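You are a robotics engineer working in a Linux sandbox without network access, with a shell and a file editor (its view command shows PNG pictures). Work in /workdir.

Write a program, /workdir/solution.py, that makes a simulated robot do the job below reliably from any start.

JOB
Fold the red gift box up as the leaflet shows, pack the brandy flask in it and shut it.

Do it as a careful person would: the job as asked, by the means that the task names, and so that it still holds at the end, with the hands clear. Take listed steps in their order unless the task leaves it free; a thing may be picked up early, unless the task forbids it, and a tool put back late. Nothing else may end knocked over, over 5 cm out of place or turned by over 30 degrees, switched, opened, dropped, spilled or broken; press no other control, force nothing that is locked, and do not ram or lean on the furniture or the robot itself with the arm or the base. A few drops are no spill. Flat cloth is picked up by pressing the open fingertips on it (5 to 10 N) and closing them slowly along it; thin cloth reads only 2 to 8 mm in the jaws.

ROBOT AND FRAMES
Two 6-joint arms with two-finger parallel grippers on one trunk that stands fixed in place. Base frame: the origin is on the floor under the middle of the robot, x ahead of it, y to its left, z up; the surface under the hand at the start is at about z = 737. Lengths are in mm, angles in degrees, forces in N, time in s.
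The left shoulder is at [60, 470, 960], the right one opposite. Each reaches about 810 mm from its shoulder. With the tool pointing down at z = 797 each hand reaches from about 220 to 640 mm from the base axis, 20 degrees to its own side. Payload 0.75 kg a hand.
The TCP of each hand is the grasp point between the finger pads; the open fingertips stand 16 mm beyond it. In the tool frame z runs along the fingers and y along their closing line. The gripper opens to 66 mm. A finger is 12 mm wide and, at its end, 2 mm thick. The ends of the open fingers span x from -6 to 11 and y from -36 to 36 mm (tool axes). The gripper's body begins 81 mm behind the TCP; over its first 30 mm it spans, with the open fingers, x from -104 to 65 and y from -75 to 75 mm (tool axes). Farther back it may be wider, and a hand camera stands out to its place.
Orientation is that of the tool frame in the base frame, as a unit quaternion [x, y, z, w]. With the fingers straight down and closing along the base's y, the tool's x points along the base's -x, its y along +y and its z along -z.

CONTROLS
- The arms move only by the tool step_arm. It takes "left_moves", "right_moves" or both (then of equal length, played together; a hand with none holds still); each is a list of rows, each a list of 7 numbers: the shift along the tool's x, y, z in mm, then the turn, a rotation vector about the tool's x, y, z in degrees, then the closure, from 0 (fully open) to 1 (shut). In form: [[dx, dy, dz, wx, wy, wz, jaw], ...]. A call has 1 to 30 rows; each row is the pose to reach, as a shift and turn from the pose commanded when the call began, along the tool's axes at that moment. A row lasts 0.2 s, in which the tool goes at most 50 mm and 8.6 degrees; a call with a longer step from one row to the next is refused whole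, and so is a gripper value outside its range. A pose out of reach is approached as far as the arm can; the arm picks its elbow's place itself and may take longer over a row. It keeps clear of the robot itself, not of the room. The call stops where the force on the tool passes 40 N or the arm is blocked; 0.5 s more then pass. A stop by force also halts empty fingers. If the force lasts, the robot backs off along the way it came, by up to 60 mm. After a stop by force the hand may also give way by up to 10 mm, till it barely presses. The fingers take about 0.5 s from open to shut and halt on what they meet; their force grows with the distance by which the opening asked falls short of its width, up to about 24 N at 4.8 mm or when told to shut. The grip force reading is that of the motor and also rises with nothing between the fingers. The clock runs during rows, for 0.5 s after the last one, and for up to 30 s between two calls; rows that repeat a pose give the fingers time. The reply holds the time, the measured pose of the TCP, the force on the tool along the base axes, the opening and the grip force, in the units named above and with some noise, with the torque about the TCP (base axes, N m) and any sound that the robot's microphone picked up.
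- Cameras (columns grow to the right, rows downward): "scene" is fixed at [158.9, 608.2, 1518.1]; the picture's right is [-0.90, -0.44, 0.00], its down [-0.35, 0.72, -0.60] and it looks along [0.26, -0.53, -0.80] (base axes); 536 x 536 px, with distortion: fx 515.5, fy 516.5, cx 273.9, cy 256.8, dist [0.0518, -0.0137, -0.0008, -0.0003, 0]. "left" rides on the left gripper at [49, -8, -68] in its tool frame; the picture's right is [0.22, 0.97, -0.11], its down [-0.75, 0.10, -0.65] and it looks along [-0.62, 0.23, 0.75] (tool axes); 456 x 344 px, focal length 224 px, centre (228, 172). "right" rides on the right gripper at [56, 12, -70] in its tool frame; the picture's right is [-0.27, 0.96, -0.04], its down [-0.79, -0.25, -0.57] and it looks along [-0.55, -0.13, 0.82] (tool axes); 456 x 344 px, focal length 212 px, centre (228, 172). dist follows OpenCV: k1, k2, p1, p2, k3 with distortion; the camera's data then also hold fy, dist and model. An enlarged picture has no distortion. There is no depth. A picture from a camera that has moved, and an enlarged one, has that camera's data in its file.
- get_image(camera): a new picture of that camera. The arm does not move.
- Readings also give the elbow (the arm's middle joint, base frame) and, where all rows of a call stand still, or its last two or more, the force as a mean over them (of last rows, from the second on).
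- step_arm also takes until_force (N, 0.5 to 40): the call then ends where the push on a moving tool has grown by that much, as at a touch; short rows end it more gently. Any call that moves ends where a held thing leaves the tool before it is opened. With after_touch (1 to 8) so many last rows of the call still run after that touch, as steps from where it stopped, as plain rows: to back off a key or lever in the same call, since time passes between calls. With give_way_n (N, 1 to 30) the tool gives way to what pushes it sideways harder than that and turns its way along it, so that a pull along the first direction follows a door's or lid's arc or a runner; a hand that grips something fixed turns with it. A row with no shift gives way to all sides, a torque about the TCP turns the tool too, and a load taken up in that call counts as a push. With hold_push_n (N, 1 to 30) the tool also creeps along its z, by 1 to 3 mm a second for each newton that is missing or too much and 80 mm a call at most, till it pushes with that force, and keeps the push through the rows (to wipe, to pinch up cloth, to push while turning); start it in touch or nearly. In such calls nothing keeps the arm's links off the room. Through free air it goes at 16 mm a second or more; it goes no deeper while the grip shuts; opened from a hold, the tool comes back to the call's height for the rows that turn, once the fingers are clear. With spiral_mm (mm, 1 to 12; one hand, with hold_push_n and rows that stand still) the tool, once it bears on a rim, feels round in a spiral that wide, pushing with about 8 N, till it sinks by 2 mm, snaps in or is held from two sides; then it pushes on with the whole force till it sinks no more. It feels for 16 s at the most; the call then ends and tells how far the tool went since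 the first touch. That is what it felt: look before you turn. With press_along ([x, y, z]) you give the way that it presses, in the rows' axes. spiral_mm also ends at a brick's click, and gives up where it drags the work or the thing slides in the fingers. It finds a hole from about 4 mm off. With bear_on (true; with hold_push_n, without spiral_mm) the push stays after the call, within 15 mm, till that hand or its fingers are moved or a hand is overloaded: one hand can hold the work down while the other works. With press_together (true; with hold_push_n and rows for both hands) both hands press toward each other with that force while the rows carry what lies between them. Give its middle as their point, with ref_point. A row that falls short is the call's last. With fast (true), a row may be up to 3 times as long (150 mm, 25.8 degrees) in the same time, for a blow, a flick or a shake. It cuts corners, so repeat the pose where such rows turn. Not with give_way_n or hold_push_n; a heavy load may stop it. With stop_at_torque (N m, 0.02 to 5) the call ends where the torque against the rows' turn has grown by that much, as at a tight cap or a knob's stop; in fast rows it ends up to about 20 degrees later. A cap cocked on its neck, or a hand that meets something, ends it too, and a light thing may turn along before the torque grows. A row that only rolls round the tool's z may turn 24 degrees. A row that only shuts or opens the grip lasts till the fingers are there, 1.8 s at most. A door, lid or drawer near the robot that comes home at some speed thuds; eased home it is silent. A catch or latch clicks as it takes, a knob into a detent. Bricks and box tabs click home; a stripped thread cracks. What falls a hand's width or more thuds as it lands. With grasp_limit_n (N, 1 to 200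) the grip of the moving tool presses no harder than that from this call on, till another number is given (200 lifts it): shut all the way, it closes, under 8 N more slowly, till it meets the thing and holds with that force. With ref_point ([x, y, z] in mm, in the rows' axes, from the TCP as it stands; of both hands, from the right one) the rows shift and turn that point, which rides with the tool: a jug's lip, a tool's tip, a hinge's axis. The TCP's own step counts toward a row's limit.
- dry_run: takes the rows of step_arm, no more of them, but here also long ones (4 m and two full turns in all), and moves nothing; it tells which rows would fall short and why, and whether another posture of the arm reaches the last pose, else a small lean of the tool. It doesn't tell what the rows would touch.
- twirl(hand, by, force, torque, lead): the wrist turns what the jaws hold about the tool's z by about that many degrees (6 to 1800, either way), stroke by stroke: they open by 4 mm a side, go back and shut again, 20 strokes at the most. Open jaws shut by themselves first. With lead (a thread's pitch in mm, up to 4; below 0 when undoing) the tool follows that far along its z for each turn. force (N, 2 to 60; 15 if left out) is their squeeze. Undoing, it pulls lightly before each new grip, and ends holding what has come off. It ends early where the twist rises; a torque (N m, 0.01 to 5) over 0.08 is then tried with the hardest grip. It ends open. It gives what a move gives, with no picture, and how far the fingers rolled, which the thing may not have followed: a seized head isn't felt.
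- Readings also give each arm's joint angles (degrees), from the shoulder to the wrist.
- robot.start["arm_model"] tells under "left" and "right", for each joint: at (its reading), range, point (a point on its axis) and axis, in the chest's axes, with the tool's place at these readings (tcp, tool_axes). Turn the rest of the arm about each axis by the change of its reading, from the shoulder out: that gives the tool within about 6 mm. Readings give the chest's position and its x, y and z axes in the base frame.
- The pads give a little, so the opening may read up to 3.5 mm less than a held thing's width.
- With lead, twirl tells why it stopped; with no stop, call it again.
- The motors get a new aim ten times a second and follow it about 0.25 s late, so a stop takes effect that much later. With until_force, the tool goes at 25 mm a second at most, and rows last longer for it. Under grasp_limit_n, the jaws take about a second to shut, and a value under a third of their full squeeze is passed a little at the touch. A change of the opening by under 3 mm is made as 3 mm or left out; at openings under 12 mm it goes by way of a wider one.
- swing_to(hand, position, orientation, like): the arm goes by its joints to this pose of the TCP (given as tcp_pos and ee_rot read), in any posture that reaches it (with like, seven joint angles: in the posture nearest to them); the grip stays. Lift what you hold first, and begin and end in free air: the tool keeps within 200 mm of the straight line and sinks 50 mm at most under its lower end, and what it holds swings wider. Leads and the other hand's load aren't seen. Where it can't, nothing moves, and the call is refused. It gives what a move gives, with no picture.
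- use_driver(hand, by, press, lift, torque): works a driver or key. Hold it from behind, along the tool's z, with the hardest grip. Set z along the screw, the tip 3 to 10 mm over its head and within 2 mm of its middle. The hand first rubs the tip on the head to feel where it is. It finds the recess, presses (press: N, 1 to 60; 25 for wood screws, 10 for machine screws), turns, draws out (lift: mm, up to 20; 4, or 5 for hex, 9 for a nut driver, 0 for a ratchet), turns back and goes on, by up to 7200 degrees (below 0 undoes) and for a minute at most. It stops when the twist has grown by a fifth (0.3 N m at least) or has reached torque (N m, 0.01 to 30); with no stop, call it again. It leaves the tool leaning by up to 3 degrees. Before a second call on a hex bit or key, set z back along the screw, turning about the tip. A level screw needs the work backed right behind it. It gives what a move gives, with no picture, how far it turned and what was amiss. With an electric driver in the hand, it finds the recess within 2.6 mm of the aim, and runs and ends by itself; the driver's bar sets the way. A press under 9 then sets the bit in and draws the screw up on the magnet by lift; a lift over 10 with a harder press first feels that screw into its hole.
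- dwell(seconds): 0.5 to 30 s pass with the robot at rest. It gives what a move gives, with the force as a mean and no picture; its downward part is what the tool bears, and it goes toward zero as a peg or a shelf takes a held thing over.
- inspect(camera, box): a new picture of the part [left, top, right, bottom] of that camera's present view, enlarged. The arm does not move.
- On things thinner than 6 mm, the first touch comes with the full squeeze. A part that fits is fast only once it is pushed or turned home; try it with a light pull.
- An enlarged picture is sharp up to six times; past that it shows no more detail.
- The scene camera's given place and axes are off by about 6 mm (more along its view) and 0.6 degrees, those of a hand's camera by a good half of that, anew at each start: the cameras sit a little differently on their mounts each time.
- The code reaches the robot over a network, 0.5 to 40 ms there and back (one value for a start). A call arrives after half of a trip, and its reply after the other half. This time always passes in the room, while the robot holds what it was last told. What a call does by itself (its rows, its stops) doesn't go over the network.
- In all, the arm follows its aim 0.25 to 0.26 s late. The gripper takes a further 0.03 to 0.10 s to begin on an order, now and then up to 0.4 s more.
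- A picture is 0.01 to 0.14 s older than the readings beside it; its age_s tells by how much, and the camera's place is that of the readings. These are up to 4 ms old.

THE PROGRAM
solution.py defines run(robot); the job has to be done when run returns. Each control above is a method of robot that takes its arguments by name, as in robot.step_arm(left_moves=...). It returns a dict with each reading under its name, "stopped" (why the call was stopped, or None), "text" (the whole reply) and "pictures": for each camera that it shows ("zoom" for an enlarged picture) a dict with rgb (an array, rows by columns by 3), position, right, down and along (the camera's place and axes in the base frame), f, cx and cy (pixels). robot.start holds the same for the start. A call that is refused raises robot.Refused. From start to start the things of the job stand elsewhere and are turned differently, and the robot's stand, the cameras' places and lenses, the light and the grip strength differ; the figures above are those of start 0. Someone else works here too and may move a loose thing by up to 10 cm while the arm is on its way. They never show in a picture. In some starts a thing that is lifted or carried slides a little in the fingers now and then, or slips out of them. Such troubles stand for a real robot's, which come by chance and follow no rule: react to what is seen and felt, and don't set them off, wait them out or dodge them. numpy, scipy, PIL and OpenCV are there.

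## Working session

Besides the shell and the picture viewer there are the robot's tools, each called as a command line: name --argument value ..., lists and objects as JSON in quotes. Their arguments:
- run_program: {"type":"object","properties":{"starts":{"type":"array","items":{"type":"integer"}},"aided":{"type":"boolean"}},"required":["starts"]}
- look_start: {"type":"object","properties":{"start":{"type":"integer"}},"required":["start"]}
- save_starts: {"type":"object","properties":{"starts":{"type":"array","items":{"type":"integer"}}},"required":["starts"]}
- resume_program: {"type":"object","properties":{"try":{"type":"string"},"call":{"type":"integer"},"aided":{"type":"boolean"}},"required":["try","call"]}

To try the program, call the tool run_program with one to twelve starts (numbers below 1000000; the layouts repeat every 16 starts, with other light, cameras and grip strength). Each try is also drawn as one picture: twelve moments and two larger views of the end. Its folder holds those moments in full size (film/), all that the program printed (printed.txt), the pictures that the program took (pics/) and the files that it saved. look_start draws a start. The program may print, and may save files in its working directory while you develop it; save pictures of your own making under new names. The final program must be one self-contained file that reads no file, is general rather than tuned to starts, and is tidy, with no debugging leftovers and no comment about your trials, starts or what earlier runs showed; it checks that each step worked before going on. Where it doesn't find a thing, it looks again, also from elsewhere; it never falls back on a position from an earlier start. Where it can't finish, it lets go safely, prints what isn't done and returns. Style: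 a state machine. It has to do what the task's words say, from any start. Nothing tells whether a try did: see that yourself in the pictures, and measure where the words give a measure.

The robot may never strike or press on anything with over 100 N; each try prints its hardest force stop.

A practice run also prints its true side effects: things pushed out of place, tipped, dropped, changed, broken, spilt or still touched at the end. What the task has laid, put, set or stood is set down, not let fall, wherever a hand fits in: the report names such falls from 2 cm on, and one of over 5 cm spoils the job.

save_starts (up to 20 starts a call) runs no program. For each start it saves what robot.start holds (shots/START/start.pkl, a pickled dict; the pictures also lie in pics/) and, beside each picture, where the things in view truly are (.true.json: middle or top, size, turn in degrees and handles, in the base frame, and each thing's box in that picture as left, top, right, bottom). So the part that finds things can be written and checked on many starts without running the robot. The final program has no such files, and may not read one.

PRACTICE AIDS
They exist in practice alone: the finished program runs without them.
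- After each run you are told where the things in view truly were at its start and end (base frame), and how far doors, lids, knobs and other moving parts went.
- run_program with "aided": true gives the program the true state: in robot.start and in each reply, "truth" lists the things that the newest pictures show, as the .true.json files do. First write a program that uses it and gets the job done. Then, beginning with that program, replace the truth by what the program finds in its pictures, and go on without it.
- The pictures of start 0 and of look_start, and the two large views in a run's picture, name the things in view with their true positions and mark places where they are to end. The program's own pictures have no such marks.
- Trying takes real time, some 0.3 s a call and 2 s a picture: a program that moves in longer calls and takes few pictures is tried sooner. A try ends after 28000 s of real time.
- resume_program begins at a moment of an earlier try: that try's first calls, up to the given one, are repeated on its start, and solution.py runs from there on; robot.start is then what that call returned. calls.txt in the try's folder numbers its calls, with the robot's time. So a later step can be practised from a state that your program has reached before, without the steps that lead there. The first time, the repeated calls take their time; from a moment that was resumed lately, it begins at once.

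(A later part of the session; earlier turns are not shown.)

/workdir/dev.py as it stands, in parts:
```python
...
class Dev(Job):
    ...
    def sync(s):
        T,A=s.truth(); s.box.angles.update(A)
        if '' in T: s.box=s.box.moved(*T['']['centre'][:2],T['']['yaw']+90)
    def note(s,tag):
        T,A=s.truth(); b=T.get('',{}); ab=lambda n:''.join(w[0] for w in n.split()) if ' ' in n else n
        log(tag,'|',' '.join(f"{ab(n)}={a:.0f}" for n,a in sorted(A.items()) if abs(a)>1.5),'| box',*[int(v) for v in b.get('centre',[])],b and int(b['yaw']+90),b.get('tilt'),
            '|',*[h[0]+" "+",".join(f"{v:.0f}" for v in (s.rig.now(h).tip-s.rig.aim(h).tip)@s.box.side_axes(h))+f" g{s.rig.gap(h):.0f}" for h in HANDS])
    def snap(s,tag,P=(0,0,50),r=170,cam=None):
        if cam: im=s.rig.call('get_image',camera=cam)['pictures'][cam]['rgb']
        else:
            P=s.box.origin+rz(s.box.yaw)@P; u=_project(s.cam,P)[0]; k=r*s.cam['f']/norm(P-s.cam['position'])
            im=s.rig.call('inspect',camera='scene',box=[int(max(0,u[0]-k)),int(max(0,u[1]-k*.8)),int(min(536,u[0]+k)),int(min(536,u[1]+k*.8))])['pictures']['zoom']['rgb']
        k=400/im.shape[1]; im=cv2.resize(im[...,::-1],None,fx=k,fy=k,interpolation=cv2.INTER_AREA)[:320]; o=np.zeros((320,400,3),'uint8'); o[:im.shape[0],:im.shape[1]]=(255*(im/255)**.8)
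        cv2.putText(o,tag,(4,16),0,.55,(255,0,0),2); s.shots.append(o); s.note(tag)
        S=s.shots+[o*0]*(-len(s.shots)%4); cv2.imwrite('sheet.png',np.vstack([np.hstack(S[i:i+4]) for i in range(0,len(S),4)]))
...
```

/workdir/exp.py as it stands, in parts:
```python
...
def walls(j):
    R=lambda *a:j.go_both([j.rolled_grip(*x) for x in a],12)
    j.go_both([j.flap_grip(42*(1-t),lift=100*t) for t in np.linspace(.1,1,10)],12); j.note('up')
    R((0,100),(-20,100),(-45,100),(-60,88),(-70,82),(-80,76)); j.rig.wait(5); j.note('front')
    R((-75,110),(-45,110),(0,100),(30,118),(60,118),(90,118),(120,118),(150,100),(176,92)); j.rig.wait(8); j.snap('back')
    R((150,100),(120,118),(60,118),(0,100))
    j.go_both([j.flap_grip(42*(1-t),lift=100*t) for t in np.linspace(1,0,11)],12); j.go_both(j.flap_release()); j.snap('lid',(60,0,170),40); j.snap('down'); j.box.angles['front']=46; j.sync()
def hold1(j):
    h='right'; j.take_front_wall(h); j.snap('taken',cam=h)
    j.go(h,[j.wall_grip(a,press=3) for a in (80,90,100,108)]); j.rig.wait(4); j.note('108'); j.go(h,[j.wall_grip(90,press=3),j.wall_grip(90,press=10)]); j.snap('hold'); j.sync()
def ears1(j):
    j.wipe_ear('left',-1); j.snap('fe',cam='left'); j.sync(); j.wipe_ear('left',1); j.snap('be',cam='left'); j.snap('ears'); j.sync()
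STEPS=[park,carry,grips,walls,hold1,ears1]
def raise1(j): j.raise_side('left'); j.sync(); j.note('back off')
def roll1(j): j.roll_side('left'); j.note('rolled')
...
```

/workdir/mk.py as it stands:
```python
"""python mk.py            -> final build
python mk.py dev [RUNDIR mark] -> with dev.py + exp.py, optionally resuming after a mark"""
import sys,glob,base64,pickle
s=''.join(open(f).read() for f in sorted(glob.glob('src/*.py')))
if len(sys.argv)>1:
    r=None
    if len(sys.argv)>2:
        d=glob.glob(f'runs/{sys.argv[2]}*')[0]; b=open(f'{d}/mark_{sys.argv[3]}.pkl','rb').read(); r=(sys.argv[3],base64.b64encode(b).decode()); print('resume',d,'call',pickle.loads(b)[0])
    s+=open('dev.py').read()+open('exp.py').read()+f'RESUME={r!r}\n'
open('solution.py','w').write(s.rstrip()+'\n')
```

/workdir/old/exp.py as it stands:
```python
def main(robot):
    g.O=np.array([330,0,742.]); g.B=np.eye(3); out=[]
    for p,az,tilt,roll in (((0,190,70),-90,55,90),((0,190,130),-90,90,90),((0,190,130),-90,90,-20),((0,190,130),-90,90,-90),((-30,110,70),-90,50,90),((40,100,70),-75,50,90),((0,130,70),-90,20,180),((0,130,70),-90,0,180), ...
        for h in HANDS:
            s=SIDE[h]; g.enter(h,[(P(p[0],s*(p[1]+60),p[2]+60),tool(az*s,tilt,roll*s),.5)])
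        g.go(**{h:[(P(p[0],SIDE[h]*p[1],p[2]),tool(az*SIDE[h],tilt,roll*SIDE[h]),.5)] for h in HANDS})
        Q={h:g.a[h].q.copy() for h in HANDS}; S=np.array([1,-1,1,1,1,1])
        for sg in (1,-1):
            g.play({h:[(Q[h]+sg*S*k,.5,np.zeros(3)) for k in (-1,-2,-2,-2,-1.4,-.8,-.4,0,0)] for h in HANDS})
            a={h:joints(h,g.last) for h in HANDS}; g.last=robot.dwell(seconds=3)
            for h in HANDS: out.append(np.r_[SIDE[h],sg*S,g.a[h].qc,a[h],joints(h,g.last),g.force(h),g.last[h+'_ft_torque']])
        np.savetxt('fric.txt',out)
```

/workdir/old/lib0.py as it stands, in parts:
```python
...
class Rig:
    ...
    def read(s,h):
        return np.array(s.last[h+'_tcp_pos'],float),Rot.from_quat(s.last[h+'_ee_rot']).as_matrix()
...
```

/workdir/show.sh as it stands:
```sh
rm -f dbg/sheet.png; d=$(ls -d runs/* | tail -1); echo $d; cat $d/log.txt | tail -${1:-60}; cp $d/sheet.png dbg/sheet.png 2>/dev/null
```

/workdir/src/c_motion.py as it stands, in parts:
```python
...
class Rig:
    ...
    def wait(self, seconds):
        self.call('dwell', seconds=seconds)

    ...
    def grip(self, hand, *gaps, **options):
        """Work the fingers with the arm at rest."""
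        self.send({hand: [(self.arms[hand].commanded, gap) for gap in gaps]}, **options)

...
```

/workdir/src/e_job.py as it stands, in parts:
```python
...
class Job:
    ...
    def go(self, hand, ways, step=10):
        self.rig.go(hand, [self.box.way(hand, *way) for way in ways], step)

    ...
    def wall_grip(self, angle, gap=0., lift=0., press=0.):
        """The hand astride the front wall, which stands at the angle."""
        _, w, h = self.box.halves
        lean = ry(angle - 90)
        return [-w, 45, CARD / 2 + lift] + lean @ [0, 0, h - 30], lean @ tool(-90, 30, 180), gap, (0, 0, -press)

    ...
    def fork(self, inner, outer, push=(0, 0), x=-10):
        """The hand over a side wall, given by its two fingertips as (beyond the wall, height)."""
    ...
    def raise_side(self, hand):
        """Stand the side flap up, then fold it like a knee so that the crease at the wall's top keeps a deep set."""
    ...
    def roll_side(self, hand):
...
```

resume_program --try "028_start1" --call 82 --aided true

```text
start 1: the program ran to its end; ended at 284 s after 21 calls; force stops 0; side effects: gift box front is still touched; gift box left inner is still touched; picture: runs/042_start1/film.png
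truly, at the start (base frame, mm): red gift box middle [386.0, -28.0, 744.0], turned -104.0 degrees; brandy flask middle [417.0, -240.0, 755.0], turned -163.0 degrees; red gift box inside top [390.0, -29.0, 745.0], turned -104.0 degrees; red gift box left front ear middle [345.0, 97.0, 744.0], turned to -0.0 degrees (shut 90.0, open 0.0); red gift box left outer wall middle [414.0, 85.0, 744.0], turned to -0.0 degrees (shut 90.0, open 0.0); red gift box left wall top middle [420.0, 110.0, 744.0], turned to 0.0 degrees (shut 90.0, open 0.0); red gift box left inner wall middle [426.0, 134.0, 744.0], turned to 0.0 degrees (shut 90.0, open 0.0); red gift box front wall middle [317.0, -11.0, 744.0], turned to 0.0 degrees (shut 90.0, open 0.0); red gift box left back ear middle [481.0, 63.0, 744.0], turned to 0.0 degrees (shut 90.0, open 0.0); red gift box back wall middle [456.0, -46.0, 744.0], turned to -0.0 degrees (shut 90.0, open 0.0); red gift box left lid wing middle [548.0, 33.0, 744.0], turned to 0.0 degrees (shut 90.0, open 0.0); red gift box right inner wall middle [346.0, -191.0, 744.0], turned to 0.0 degrees (shut 90.0, open 0.0); red gift box right front ear middle [291.0, -120.0, 744.0], turned to -0.0 degrees (shut 90.0, open 0.0); red gift box right back ear middle [427.0, -154.0, 744.0], turned to 0.0 degrees (shut 90.0, open 0.0); red gift box right wall top middle [352.0, -167.0, 744.0], turned to 0.0 degrees (shut 90.0, open 0.0); red gift box right outer wall middle [358.0, -142.0, 744.0], turned to -0.0 degrees (shut 90.0, open 0.0)
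truly, at the end (base frame, mm): red gift box middle [346.0, -11.0, 744.0], turned -90.0 degrees; brandy flask middle [501.0, -333.0, 755.0], turned -162.0 degrees; red gift box inside top [350.0, -11.0, 745.0], turned -90.0 degrees; red gift box left front ear middle [317.0, 80.0, 766.0], turned to 89.7 degrees (shut 90.0, open 0.0); red gift box left outer wall middle [346.0, 84.0, 766.0], turned to 88.7 degrees (shut 90.0, open 0.0); red gift box left inner wall middle [346.0, 72.0, 771.0], turned to 98.3 degrees (shut 90.0, open 0.0); red gift box left wall top middle [346.0, 81.0, 790.0], turned to 67.1 degrees (shut 90.0, open 0.0); red gift box left back ear middle [378.0, 80.0, 768.0], turned to 89.1 degrees (shut 90.0, open 0.0); red gift box front wall middle [295.0, -11.0, 766.0], turned to 86.4 degrees (shut 90.0, open 0.0); red gift box right front ear middle [295.0, -123.0, 765.0], turned to 1.3 degrees (shut 90.0, open 0.0); red gift box right outer wall middle [345.0, -128.0, 744.0], turned to 0.5 degrees (shut 90.0, open 0.0); red gift box left lid wing middle [410.0, 87.0, 836.0], turned to 0.0 degrees (shut 90.0, open 0.0); red gift box back wall middle [399.0, -11.0, 766.0], turned to 80.7 degrees (shut 90.0, open 0.0); red gift box right back ear middle [398.0, -123.0, 765.0], turned to -1.4 degrees (shut 90.0, open 0.0); red gift box right lid wing middle [409.0, -110.0, 836.0], turned to 1.0 degrees (shut 90.0, open 0.0); red gift box lid middle [410.0, -11.0, 835.0], turned to 0.5 degrees (shut 90.0, open 0.0)
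truly, parts that move: red gift box left front ear turns from 90 (shut) to 0 (open) degrees: -0 at the start, -0 to 100.8 on the way, 89.7 at the end; red gift box left outer wall turns from 90 (shut) to 0 (open) degrees: -0 at the start, -0 to 90.5 on the way, 88.7 at the end; red gift box left wall top turns from 90 (shut) to 0 (open) degrees: 0 at the start, 0 to 123.2 on the way, 67.1 at the end; red gift box left inner wall turns from 90 (shut) to 0 (open) degrees: 0 at the start, 0 to 120.8 on the way, 98.3 at the end; red gift box front wall turns from 90 (shut) to 0 (open) degrees: 0 at the start, 0 to 86.7 on the way, 86.4 at the end; red gift box left back ear turns from 90 (shut) to 0 (open) degrees: 0 at the start, 0 to 99.5 on the way, 89.1 at the end; red gift box back wall turns from 90 (shut) to 0 (open) degrees: -0 at the start, -0 to 80.7 on the way, 80.7 at the end; red gift box left lid wing turns from 90 (shut) to 0 (open) degrees: 0 at the start, 0 to 0 on the way, 0 at the end
```

```bash
cd /workdir && sh show.sh 30
```

```text
runs/042_start1
knee | back=74 front=87 lbe=89 lfe=101 li=21 lt=123 | box 345 -9 744 1 0 | l -1,0,-1 g39 r 4,-4,11 g3
raised | back=74 front=87 lbe=97 lfe=101 li=10 lo=89 lt=67 | box 345 -9 744 1 0 | l -3,1,-1 g66 r 4,-3,11 g3
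back off | back=74 front=87 lbe=97 lfe=101 li=10 lo=89 lt=67 | box 345 -9 744 1 0 | l -3,1,-1 g66 r 4,-3,11 g3
MARK raise1 91
k2 | back=74 front=87 lbe=100 lfe=101 li=10 lo=90 lt=68 | box 346 -11 744 0 0 | l -3,-3,1 g44 r 4,-3,11 g3
k3 | back=74 front=86 lbe=98 lfe=101 li=23 lo=88 lt=72 | box 346 -11 744 0 0 | l -2,-2,3 g42 r 4,-3,11 g3
k4 | back=75 front=86 lbe=94 lfe=101 li=74 lo=89 lt=59 | box 346 -11 744 0 0 | l -1,1,0 g39 r 4,-3,11 g3
k5 | back=75 front=86 lbe=89 lfe=94 li=89 lo=88 lt=57 | box 346 -11 744 0 0 | l -2,-1,1 g37 r 4,-3,11 g3
rolled | back=75 front=86 lbe=89 lfe=94 li=89 lo=88 lt=57 | box 346 -11 744 0 0 | l -2,-1,1 g37 r 4,-3,11 g3
MARK roll1 97
12 | back=76 front=86 lbe=89 lfe=90 li=115 lo=90 lt=54 | box 346 -11 744 0 0 | l -0,5,-1 g15 r 4,-3,11 g3
2s | back=78 front=86 lbe=90 lfe=89 li=115 lo=90 lt=56 | box 346 -11 744 -1 0 | l 0,5,-1 g14 r 4,-3,11 g3
shut | back=79 front=86 lbe=90 lfe=90 li=121 lo=90 lt=58 | box 346 -11 744 -1 0 | l 1,8,-2 g8 r 5,-3,11 g3
centred | back=80 front=86 lbe=90 lfe=90 li=120 lo=90 lt=59 | box 346 -11 744 0 0 | l -1,-1,1 g8 r 4,-3,11 g3
open | back=81 front=86 lbe=89 lfe=90 li=98 lo=89 lt=67 | box 346 -11 744 0 0 | l -1,-1,-1 g31 r 4,-3,11 g3
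MARK knead 103
```

View /workdir/dbg/sheet.png

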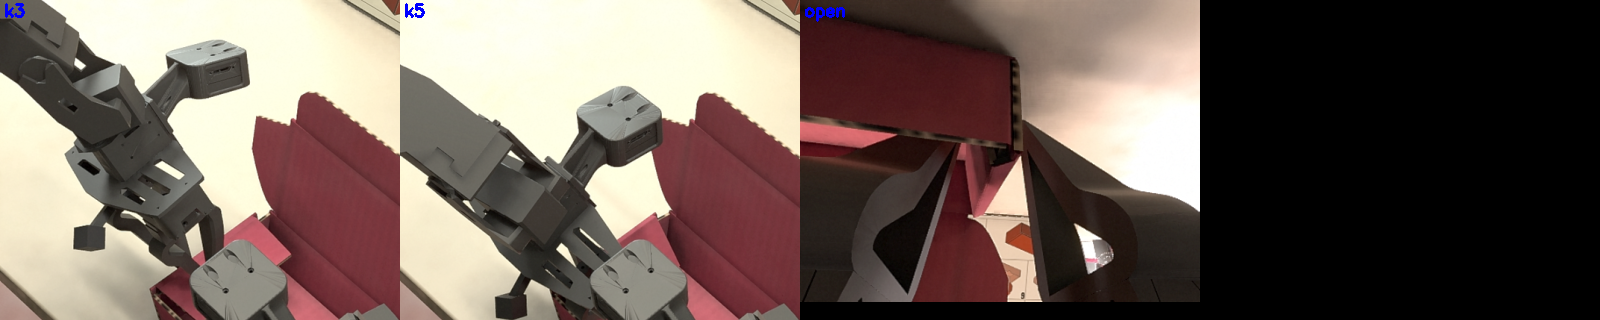

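```bash
cd /workdir && cut -c1-190 runs/025_start1/log.txt | grep -v TEXT | tail -14; echo; cut -c1-170 runs/027_start1/log.txt | grep -v TEXT | head -16; echo; cut -c1-170 runs/028_start1/log.txt | grep -v TEXT | head -12
```

```text
                           ~~~~^^^^^^^^^^^^^^^^^^^^^^^^^^^^^^^^^^^^^^^^^^^^^^^^^^
  File "solution.py", line 159, in go
    s.play(paths)
    ~~~~~~^^^^^^^
  File "solution.py", line 141, in play
    s.last=s.r.step_arm(**arg,**kw)
           ~~~~~~~~~~~~^^^^^^^^^^^^
           ~~~~~~~~~~~~^^
Refused: row 1 steps farther than a row can; nothing moved


MARK park 7
pinch | li=20 lo=9 lt=12 | box 387 -27 744 -14 0 | l 1,-3,4 g2 r 1,-1,-0 g60
carried | li=9 lo=6 | box 337 -8 744 1 0 | l 0,1,-0 g66 r 0,0,-1 g60
MARK carry 27
both | li=20 lo=10 lt=10 ri=22 ro=8 rt=11 | box 337 -11 744 1 0 | l -2,-5,4 g2 r -1,-3,2 g2
MARK grips 48
up | li=3 lt=-4 ri=3 rt=-4 | box 332 -12 843 1 0 | l -7,-7,1 g2 r -5,-8,0 g2
front | li=5 lo=-4 lt=-2 ri=7 ro=-7 rt=-2 | box 347 -12 797 1 79 | l -6,-7,2 g2 r -7,-8,3 g2
back | back=136 lbe=-2 li=3 lt=-3 rbe=-2 ri=4 rt=-3 | box 384 -11 838 2 175 | l -6,-7,2 g2 r -4,-7,2 g2
lid | li=10 lo=2 ri=10 | box 337 -12 744 1 0 | l 0,-0,0 g66 r -1,1,-0 g66
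down | li=10 lo=2 ri=10 | box 337 -12 744 1 0 | l 0,-0,0 g66 r -1,1,-0 g66
MARK walls 60
f.play(paths)
    ~~~~~~~~~^^^^^^^
  File "solution.py", line 377, in play
    self.send({hand: rows[first:first + 30] for hand, rows in commands.items()})

taken | back=72 front=81 li=10 lo=2 ri=10 | box 348 -9 744 -1 0 | l 0,-0,0 g66 r 5,-5,11 g3
108 | back=72 front=105 li=10 ri=10 | box 348 -8 744 0 0 | l 0,-0,0 g66 r 9,-5,11 g3
hold | back=72 front=87 li=10 lo=2 ri=10 | box 347 -9 744 0 0 | l 0,-0,0 g66 r 5,-4,11 g3
MARK hold1 69
held | back=72 front=86 lfe=170 li=10 lo=2 ri=10 | box 347 -9 744 0 0 | l -5,-2,0 g0 r 5,-4,11 g3
fe | back=72 front=86 lfe=101 li=10 lo=2 ri=10 | box 346 -9 744 0 0 | l -0,2,0 g0 r 5,-4,11 g3
held | back=74 front=86 lbe=151 lfe=101 li=10 lo=2 | box 346 -10 744 0 0 | l 1,2,0 g0 r 4,-4,11 g3
be | back=74 front=86 lbe=89 lfe=101 li=10 lo=2 ri=10 | box 346 -10 744 0 0 | l 0,0,-1 g0 r 4,-4,11 g3
ears | back=74 front=86 lbe=89 lfe=101 li=10 lo=2 ri=10 | box 346 -10 744 0 0 | l 0,0,-1 g0 r 4,-4,11 g3
MARK ears1 82
```

```bash
cd /workdir && cut -c1-210 runs/025_start1/log.txt | grep -v TEXT | grep -n "" | sed -n '8,34p'; sed -n '/def.*roll/,/^def /p' runs/025_start1/solution.py 2>/dev/null | head -20; ls runs/025_start1 runs/026_start1
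```

```text
8:carried | liw=9 low=6 lwt=1 rbe=1 rfe=1 row=1 | box 313 -10 744 -89.0 0 | l e-1,-1,0 r e-1,-0,-0
9:push 0.3 | low=5 lwt=1 rbe=1 rfe=1 row=1 | box 314 -11 744 -89.0 0 | l e1,-2,-0 r e2,-4,1
10: lift32 | low=5 lwt=1 rbe=1 rfe=1 riw=24 rwt=14 | box 314 -11 744 -89.0 0 | l e1,-2,-0 r e-1,1,4
11: rel | low=5 lwt=1 rbe=1 rfe=1 riw=8 | box 314 -11 744 -89.0 0 | l e1,-2,-0 r e-1,0,-0
12:push -12.4 | low=5 lwt=1 rbe=1 rfe=1 riw=9 row=1 rwt=1 | box 314 -11 744 -89.0 0 | l e1,-2,-0 r e-6,9,2
13:ramp | low=5 lwt=1 rbe=1 rfe=1 riw=14 row=10 rwt=6 | box 314 -11 744 -89.0 0 | l e1,-2,-0 r e2,-1,1
14:pinch 1.9 31.1 | low=5 lwt=1 rbe=1 rfe=1 riw=22 row=10 rwt=9 | box 314 -12 744 -89.0 0 | l e1,-2,-0 r e-1,6,2
15:ramp | liw=10 low=9 lwt=2 rbe=1 rfe=1 riw=23 row=9 rwt=11 | box 314 -16 746 -89.0 2 | l e1,-1,1 r e-1,2,1
16:pinch 1.9 31.6 | liw=21 low=10 lwt=10 rbe=1 rfe=1 riw=23 rlw=1 row=8 rwt=11 | box 312 -15 744 -89.0 0 | l e-2,-8,3 r e-2,4,1
17:up | liw=3 low=1 lwt=-4 rbe=1 rfe=1 riw=2 rlw=1 row=1 rwt=-4 | box 307 -14 845 -89.0 1 | l e-8,-9,1 r e-7,10,3
18:front | liw=4 low=-2 lwt=-3 rbe=1 rfe=1 riw=6 rlw=1 row=-6 rwt=-2 | box 323 -14 798 -90.0 79 | l e-8,-10,4 r e-8,11,4
19:flat | liw=2 low=1 lwt=-4 rbe=1 rfe=1 riw=3 rlw=1 row=-1 rwt=-3 | box 307 -14 844 -89.0 1 | l e-7,-10,3 r e-8,10,2
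20:90 | bw=45 liw=5 lwt=-2 rbe=1 rfe=1 riw=5 rlw=1 row=-2 rwt=-2 | box 331 -14 888 -88.0 88 | l e-9,-10,4 r e-9,11,3
21:175 | bw=135 liw=4 lwt=-3 rfe=1 riw=3 rlw=1 rwt=-2 | box 359 -13 840 -88.0 174 | l e-6,-10,4 r e-6,10,2
22:back | bw=138 lbe=-5 liw=2 low=1 lwt=-3 rbe=-5 rfe=1 riw=3 rlw=1 rwt=-2 | box 357 -13 835 -88.0 176 | l e-8,-9,2 r e-7,10,3
23:~~^^^^^^^^^^^^^^^^^^^^^^^^^^^^^^^^^^^^^^^^^^^^^^^^^^^^^^^
24:  File "solution.py", line 288, in both
25:    def both(f,args,v=12): g.go(v=v,**{h:[f(h,*a) for a in args] for h in HANDS})
26:                           ~~~~^^^^^^^^^^^^^^^^^^^^^^^^^^^^^^^^^^^^^^^^^^^^^^^^^^
27:  File "solution.py", line 159, in go
28:    s.play(paths)
29:    ~~~~~~^^^^^^^
30:  File "solution.py", line 141, in play
31:    s.last=s.r.step_arm(**arg,**kw)
32:           ~~~~~~~~~~~~^^^^^^^^^^^^
def tool(az,tilt,roll=0):
    """points along azimuth az (box frame), tilt from vertical; roll 0: camera on the upper side, +-90: jaws one above the other"""
    return g.B@rz(az)@frame([sn(tilt),0,-c(tilt)],[c(tilt),0,sn(tilt)])@rz(roll)
def lower(R,gap=66): return R[:,1]*gap/2*np.sign(R[2,1])
def rolled(h,t,dx,z):
    R=g.B@ry(t)@g.B.T@side(h,90); return (P(GX+dx,SIDE[h]*(L/2+H+21),z),R,1)
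def flask(p,yaw,q,yaw2):
runs/025_start1:
calls.txt
data.txt
film
film.png
log.txt
pics
printed.txt
sheet.png
solution.py

runs/026_start1:
calls.txt
data.txt
film
film.png
fric.txt
log.txt
pics
printed.txt
solution.py
```

```bash
cd /workdir
cp src/e_job.py old/e_job_knee.py
python - <<'E'
s=open('exp.py').read()
s=s.replace("(150,100),(176,92)); j.rig.wait(8); j.snap('back')","(150,100),(176,92)); j.note('176'); R((186,92)); j.note('186'); R((197,92)); j.note('197'); j.rig.wait(8); j.snap('back')").replace("    R((150,100),(120,118),(60,118),(0,100))","    R((176,92),(150,100),(120,118),(60,118),(0,100))")
s=s.replace("j.snap('lid',(60,0,170),40); ","").replace("j.snap('taken',cam=h)","j.note('taken')").replace("j.snap('fe',cam='left')","j.note('fe')").replace("j.snap('be',cam='left'); ","")
s=s.replace("[j.wall_grip(90,press=3),j.wall_grip(90,press=10)]","[j.wall_grip(94,press=3),j.wall_grip(94,press=10)]")
s=s[:s.index("def raise1")]
open('exp.py','w').write(s)
E
python mk.py dev 027 grips && python fake.py
```

```text
resume runs/027_start1 call 48
up ; front ; 176 ; 186 ; 197 ; back ; down ; #walls ; taken ; !! {'rq4': 4} ; 108 ; hold ; #hold1 ; held ; fe ; held ; ears ; #ears1 ; 
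```

resume_program --try "027_start1" --call 48 --aided true

```text
start 1: the program ran to its end; ended at 242 s after 33 calls; force stops 0; side effects: gift box front is still touched; picture: runs/043_start1/film.png
truly, at the start (base frame, mm): red gift box middle [386.0, -28.0, 744.0], turned -104.0 degrees; brandy flask middle [417.0, -240.0, 755.0], turned -163.0 degrees; red gift box inside top [390.0, -29.0, 745.0], turned -104.0 degrees; red gift box left front ear middle [345.0, 97.0, 744.0], turned to -0.0 degrees (shut 90.0, open 0.0); red gift box left outer wall middle [414.0, 85.0, 744.0], turned to -0.0 degrees (shut 90.0, open 0.0); red gift box left wall top middle [420.0, 110.0, 744.0], turned to 0.0 degrees (shut 90.0, open 0.0); red gift box left inner wall middle [426.0, 134.0, 744.0], turned to 0.0 degrees (shut 90.0, open 0.0); red gift box front wall middle [317.0, -11.0, 744.0], turned to 0.0 degrees (shut 90.0, open 0.0); red gift box left back ear middle [481.0, 63.0, 744.0], turned to 0.0 degrees (shut 90.0, open 0.0); red gift box back wall middle [456.0, -46.0, 744.0], turned to -0.0 degrees (shut 90.0, open 0.0); red gift box left lid wing middle [548.0, 33.0, 744.0], turned to 0.0 degrees (shut 90.0, open 0.0); red gift box right inner wall middle [346.0, -191.0, 744.0], turned to 0.0 degrees (shut 90.0, open 0.0); red gift box right front ear middle [291.0, -120.0, 744.0], turned to -0.0 degrees (shut 90.0, open 0.0); red gift box right back ear middle [427.0, -154.0, 744.0], turned to 0.0 degrees (shut 90.0, open 0.0); red gift box right wall top middle [352.0, -167.0, 744.0], turned to 0.0 degrees (shut 90.0, open 0.0); red gift box right outer wall middle [358.0, -142.0, 744.0], turned to -0.0 degrees (shut 90.0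, open 0.0)
truly, at the end (base frame, mm): red gift box middle [341.0, -15.0, 744.0], turned -90.0 degrees; brandy flask middle [501.0, -333.0, 755.0], turned -162.0 degrees; red gift box inside top [345.0, -15.0, 745.0], turned -90.0 degrees; red gift box front wall middle [293.0, -16.0, 766.0], turned to 92.3 degrees (shut 90.0, open 0.0); red gift box right front ear middle [294.0, -128.0, 765.0], turned to 1.3 degrees (shut 90.0, open 0.0); red gift box right outer wall middle [342.0, -132.0, 744.0], turned to 0.5 degrees (shut 90.0, open 0.0); red gift box left inner wall middle [340.0, 152.0, 749.0], turned to 9.4 degrees (shut 90.0, open 0.0); red gift box left lid wing middle [400.0, 83.0, 836.0], turned to 0.0 degrees (shut 90.0, open 0.0); red gift box right wall top middle [342.0, -158.0, 744.0], turned to 1.2 degrees (shut 90.0, open 0.0); red gift box left wall top middle [340.0, 127.0, 745.0], turned to 1.2 degrees (shut 90.0, open 0.0); red gift box back wall middle [396.0, -15.0, 766.0], turned to 77.1 degrees (shut 90.0, open 0.0); red gift box right back ear middle [396.0, -127.0, 764.0], turned to -1.3 degrees (shut 90.0, open 0.0); red gift box left outer wall middle [341.0, 101.0, 744.0], turned to 1.0 degrees (shut 90.0, open 0.0); red gift box left back ear middle [374.0, 76.0, 769.0], turned to 89.7 degrees (shut 90.0, open 0.0); red gift box right inner wall middle [342.0, -183.0, 749.0], turned to 10.1 degrees (shut 90.0, open 0.0); red gift box right lid wing middle [400.0, -114.0, 836.0], turned to 1.0 degrees (shut 90.0, open 0.0)
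truly, parts that move: red gift box left front ear turns from 90 (shut) to 0 (open) degrees: -0 at the start, -0 to 158 on the way, 93.1 at the end; red gift box left outer wall turns from 90 (shut) to 0 (open) degrees: -0 at the start, -5.5 to 10.7 on the way, 1 at the end; red gift box left wall top turns from 90 (shut) to 0 (open) degrees: 0 at the start, -3.5 to 13.5 on the way, 1.2 at the end; red gift box left inner wall turns from 90 (shut) to 0 (open) degrees: 0 at the start, 0 to 24.8 on the way, 9.4 at the end; red gift box front wall turns from 90 (shut) to 0 (open) degrees: 0 at the start, 0 to 96 on the way, 92.3 at the end; red gift box left back ear turns from 90 (shut) to 0 (open) degrees: 0 at the start, -9.8 to 152.5 on the way, 89.7 at the end; red gift box back wall turns from 90 (shut) to 0 (open) degrees: -0 at the start, -0 to 139.1 on the way, 77.1 at the end; red gift box left lid wing turns from 90 (shut) to 0 (open) degrees: 0 at the start, 0 to 0 on the way, 0 at the end
```

```bash
cd /workdir && sh show.sh 30
```

```text
runs/043_start1
up | li=3 lt=-4 ri=3 rt=-4 | box 332 -12 843 1 0 | l -8,-7,0 g2 r -6,-7,1 g2
front | li=5 lo=-5 lt=-2 ri=6 ro=-6 rt=-2 | box 346 -12 797 1 79 | l -7,-7,2 g2 r -8,-8,3 g2
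176 | back=135 li=3 lt=-3 ri=4 rt=-3 | box 384 -11 838 2 175 | l -5,-7,2 g2 r -5,-7,2 g2
186 | back=138 lbe=-3 li=3 lt=-3 rbe=-3 ri=3 rt=-3 | box 384 -11 833 2 176 | l -5,-7,2 g2 r -5,-7,1 g2
197 | back=139 lbe=-6 li=2 lt=-3 rbe=-6 ri=2 rt=-3 | box 382 -11 827 2 165 | l -6,-7,0 g2 r -6,-7,0 g2
back | back=139 lbe=-7 li=2 lt=-3 rbe=-7 ri=2 rt=-3 | box 382 -11 827 2 164 | l -6,-7,0 g2 r -6,-7,0 g2
down | li=10 lid=14 ri=10 | box 339 -13 744 1 0 | l 0,0,0 g66 r -1,-0,-1 g66
MARK walls 62
taken | back=74 front=72 li=9 lid=13 ri=10 | box 346 -11 744 0 0 | l 0,1,1 g66 r -2,-3,6 g6
108 | back=74 front=96 li=9 lid=13 ri=10 | box 348 -12 744 0 0 | l 0,1,1 g66 r 2,-1,3 g6
hold | back=74 front=92 li=9 lid=13 ri=10 | box 342 -14 744 1 0 | l 0,1,1 g66 r 0,1,-1 g2
MARK hold1 70
held | back=74 front=92 lfe=158 li=9 ri=10 | box 342 -14 744 1 0 | l -4,-2,1 g0 r 0,1,-1 g2
fe | back=74 front=92 lfe=93 li=9 ri=10 | box 342 -14 744 1 0 | l -0,-2,0 g0 r 0,1,-1 g2
held | back=77 front=92 lbe=152 lfe=93 li=9 lid=13 | box 341 -15 744 0 0 | l 2,2,-0 g0 r -1,3,-1 g2
ears | back=77 front=92 lbe=90 li=9 ri=10 | box 341 -15 744 0 0 | l 1,0,0 g0 r -1,3,-1 g2
MARK ears1 81
```

View /workdir/dbg/sheet.png

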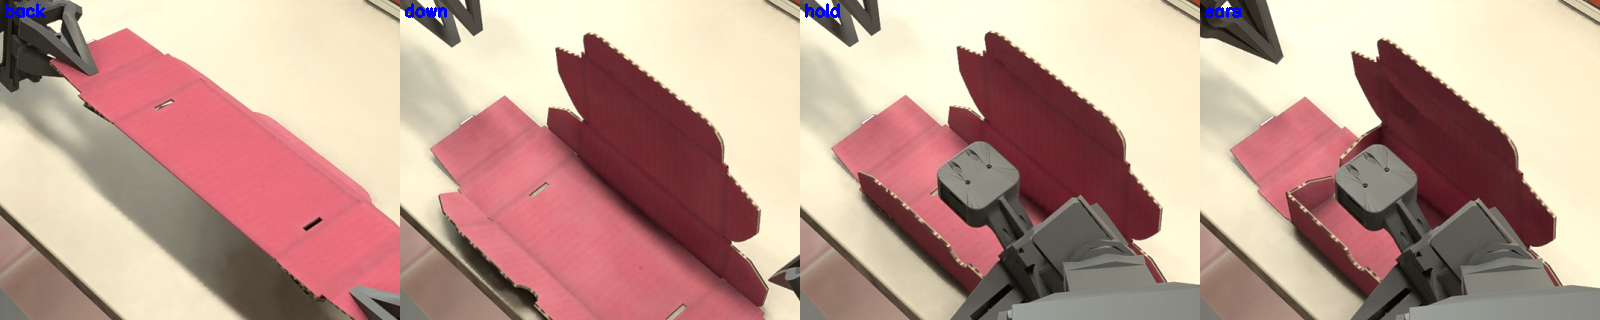

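```bash
cd /workdir
cp exp.py old/exp_043.py; cat >> exp.py <<'E'
def raise1(j): j.raise_side('left'); j.sync()
def roll1(j): j.roll_side('left')
def knead(j): pass
def more(j):
    l,w,h=j.box.halves
    j.rig.grip('left',22,16,16); j.note('16')
    for i in range(3): j.rig.wait(6); j.note('6s')
    for i in range(3):
        j.rig.grip('left',0,0,0,0); j.note('shut'); j.rig.grip('left',12,12,16,16,20,20,24,24); j.note('24')
    j.rig.grip('left',0,0,0,0)
    for i in range(2): j.go('left',[j.fork((-3.01+d,h-35),(-3+d,h-35),(0,-20)) for d in (8,-8,8,-8,0)],5); j.note('rock')
    j.go('left',[j.fork((-3.01,h-33),(-3,h-33),(0,0))])
    j.rig.grip('left',12,12,16,16,20,20,30,30); j.note('30')
STEPS+=[raise1,roll1,knead,more]
E
python mk.py dev 042 knead && python fake.py
```

```text
resume runs/042_start1 call 103
16 ; 6s ; 6s ; 6s ; shut ; 24 ; shut ; 24 ; shut ; 24 ; rock ; rock ; 30 ; #more ; 
```

resume_program --try "042_start1" --call 103 --aided true

```text
start 1: the program ran to its end; ended at 331 s after 15 calls; force stops 0; side effects: gift box front is still touched; picture: runs/044_start1/film.png
truly, at the start (base frame, mm): red gift box middle [386.0, -28.0, 744.0], turned -104.0 degrees; brandy flask middle [417.0, -240.0, 755.0], turned -163.0 degrees; red gift box inside top [390.0, -29.0, 745.0], turned -104.0 degrees; red gift box left front ear middle [345.0, 97.0, 744.0], turned to -0.0 degrees (shut 90.0, open 0.0); red gift box left outer wall middle [414.0, 85.0, 744.0], turned to -0.0 degrees (shut 90.0, open 0.0); red gift box left wall top middle [420.0, 110.0, 744.0], turned to 0.0 degrees (shut 90.0, open 0.0); red gift box left inner wall middle [426.0, 134.0, 744.0], turned to 0.0 degrees (shut 90.0, open 0.0); red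 gift box front wall middle [317.0, -11.0, 744.0], turned to 0.0 degrees (shut 90.0, open 0.0); red gift box left back ear middle [481.0, 63.0, 744.0], turned to 0.0 degrees (shut 90.0, open 0.0); red gift box back wall middle [456.0, -46.0, 744.0], turned to -0.0 degrees (shut 90.0, open 0.0); red gift box left lid wing middle [548.0, 33.0, 744.0], turned to 0.0 degrees (shut 90.0, open 0.0); red gift box right inner wall middle [346.0, -191.0, 744.0], turned to 0.0 degrees (shut 90.0, open 0.0); red gift box right front ear middle [291.0, -120.0, 744.0], turned to -0.0 degrees (shut 90.0, open 0.0); red gift box right back ear middle [427.0, -154.0, 744.0], turned to 0.0 degrees (shut 90.0, open 0.0); red gift box right wall top middle [352.0, -167.0, 744.0], turned to 0.0 degrees (shut 90.0, open 0.0); red gift box right outer wall middle [358.0, -142.0, 744.0], turned to -0.0 degrees (shut 90.0, open 0.0)
truly, at the end (base frame, mm): red gift box middle [342.0, -9.0, 744.0], turned -89.0 degrees; brandy flask middle [501.0, -333.0, 755.0], turned -162.0 degrees; red gift box inside top [346.0, -9.0, 745.0], turned -89.0 degrees; red gift box left inner wall middle [341.0, 78.0, 768.0], turned to 99.3 degrees (shut 90.0, open 0.0); red gift box left outer wall middle [340.0, 85.0, 766.0], turned to 89.4 degrees (shut 90.0, open 0.0); red gift box left wall top middle [341.0, 82.0, 789.0], turned to 79.6 degrees (shut 90.0, open 0.0); red gift box left front ear middle [311.0, 81.0, 766.0], turned to 89.4 degrees (shut 90.0, open 0.0); red gift box left back ear middle [372.0, 82.0, 768.0], turned to 89.4 degrees (shut 90.0, open 0.0); red gift box front wall middle [292.0, -10.0, 766.0], turned to 87.1 degrees (shut 90.0, open 0.0); red gift box right front ear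 middle [294.0, -122.0, 765.0], turned to 1.3 degrees (shut 90.0, open 0.0); red gift box right outer wall middle [344.0, -126.0, 744.0], turned to 0.9 degrees (shut 90.0, open 0.0); red gift box left lid wing middle [402.0, 90.0, 836.0], turned to 0.0 degrees (shut 90.0, open 0.0); red gift box back wall middle [394.0, -8.0, 766.0], turned to 82.4 degrees (shut 90.0, open 0.0); red gift box right back ear middle [396.0, -120.0, 765.0], turned to -1.4 degrees (shut 90.0, open 0.0); red gift box lid middle [403.0, -8.0, 836.0], turned to 0.4 degrees (shut 90.0, open 0.0); red gift box right lid wing middle [405.0, -107.0, 836.0], turned to 1.0 degrees (shut 90.0, open 0.0)
truly, parts that move: red gift box left front ear turns from 90 (shut) to 0 (open) degrees: -0 at the start, -0 to 100.8 on the way, 89.4 at the end; red gift box left outer wall turns from 90 (shut) to 0 (open) degrees: -0 at the start, -0 to 90.5 on the way, 89.4 at the end; red gift box left wall top turns from 90 (shut) to 0 (open) degrees: 0 at the start, 0 to 123.2 on the way, 79.6 at the end; red gift box left inner wall turns from 90 (shut) to 0 (open) degrees: 0 at the start, 0 to 120.8 on the way, 99.3 at the end; red gift box front wall turns from 90 (shut) to 0 (open) degrees: 0 at the start, 0 to 87.1 on the way, 87.1 at the end; red gift box left back ear turns from 90 (shut) to 0 (open) degrees: 0 at the start, 0 to 99.5 on the way, 89.4 at the end; red gift box back wall turns from 90 (shut) to 0 (open) degrees: -0 at the start, -0 to 82.4 on the way, 82.4 at the end; red gift box left lid wing turns from 90 (shut) to 0 (open) degrees: 0 at the start, 0 to 0 on the way, 0 at the end
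```

```bash
cd /workdir && sh show.sh 30
```

```text
runs/044_start1
16 | back=81 front=86 lbe=89 lfe=89 li=103 lo=89 lt=72 | box 345 -10 744 0 0 | l -3,-2,-1 g16 r 4,-3,11 g3
6s | back=81 front=86 lbe=89 lfe=89 li=103 lo=89 lt=72 | box 345 -10 744 0 0 | l -3,-2,-1 g16 r 4,-3,11 g3
6s | back=81 front=87 lbe=89 lfe=89 li=103 lo=89 lt=72 | box 345 -10 744 0 0 | l -3,-2,-1 g16 r 4,-3,11 g3
6s | back=81 front=87 lbe=89 lfe=89 li=103 lo=89 lt=72 | box 345 -10 744 0 0 | l -3,-2,-1 g16 r 4,-3,11 g3
shut | back=82 front=87 lbe=90 lfe=90 li=111 lo=90 lt=69 | box 345 -11 744 0 0 | l -3,-1,-1 g8 r 4,-3,11 g3
24 | back=82 front=87 lbe=89 lfe=89 li=101 lo=89 lt=72 | box 345 -11 744 0 0 | l -2,-2,-1 g25 r 4,-3,11 g3
shut | back=82 front=87 lbe=90 lfe=90 li=111 lo=90 lt=69 | box 345 -11 744 0 0 | l -2,-1,-1 g8 r 3,-3,11 g3
24 | back=82 front=87 lbe=89 lfe=89 li=105 lo=89 lt=71 | box 345 -11 744 0 0 | l -3,0,-2 g24 r 3,-3,10 g2
shut | back=82 front=87 lbe=90 lfe=90 li=110 lo=90 lt=70 | box 344 -11 744 0 0 | l -3,-1,-2 g8 r 3,-3,10 g2
24 | back=82 front=87 lbe=89 lfe=89 li=104 lo=89 lt=71 | box 344 -10 744 1 0 | l -3,-2,-1 g24 r 3,-3,10 g2
rock | back=82 front=87 lbe=90 lfe=90 li=107 lo=90 lt=73 | box 342 -9 744 1 0 | l -5,0,-2 g8 r 2,-3,10 g2
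rock | back=82 front=87 lbe=90 lfe=90 li=104 lo=90 lt=76 | box 342 -9 744 1 0 | l -5,0,-3 g8 r 2,-3,10 g2
30 | back=82 front=87 lbe=89 lfe=89 li=99 lo=89 lt=80 | box 342 -9 744 1 0 | l 2,-0,2 g30 r 1,-4,10 g2
MARK more 118
```

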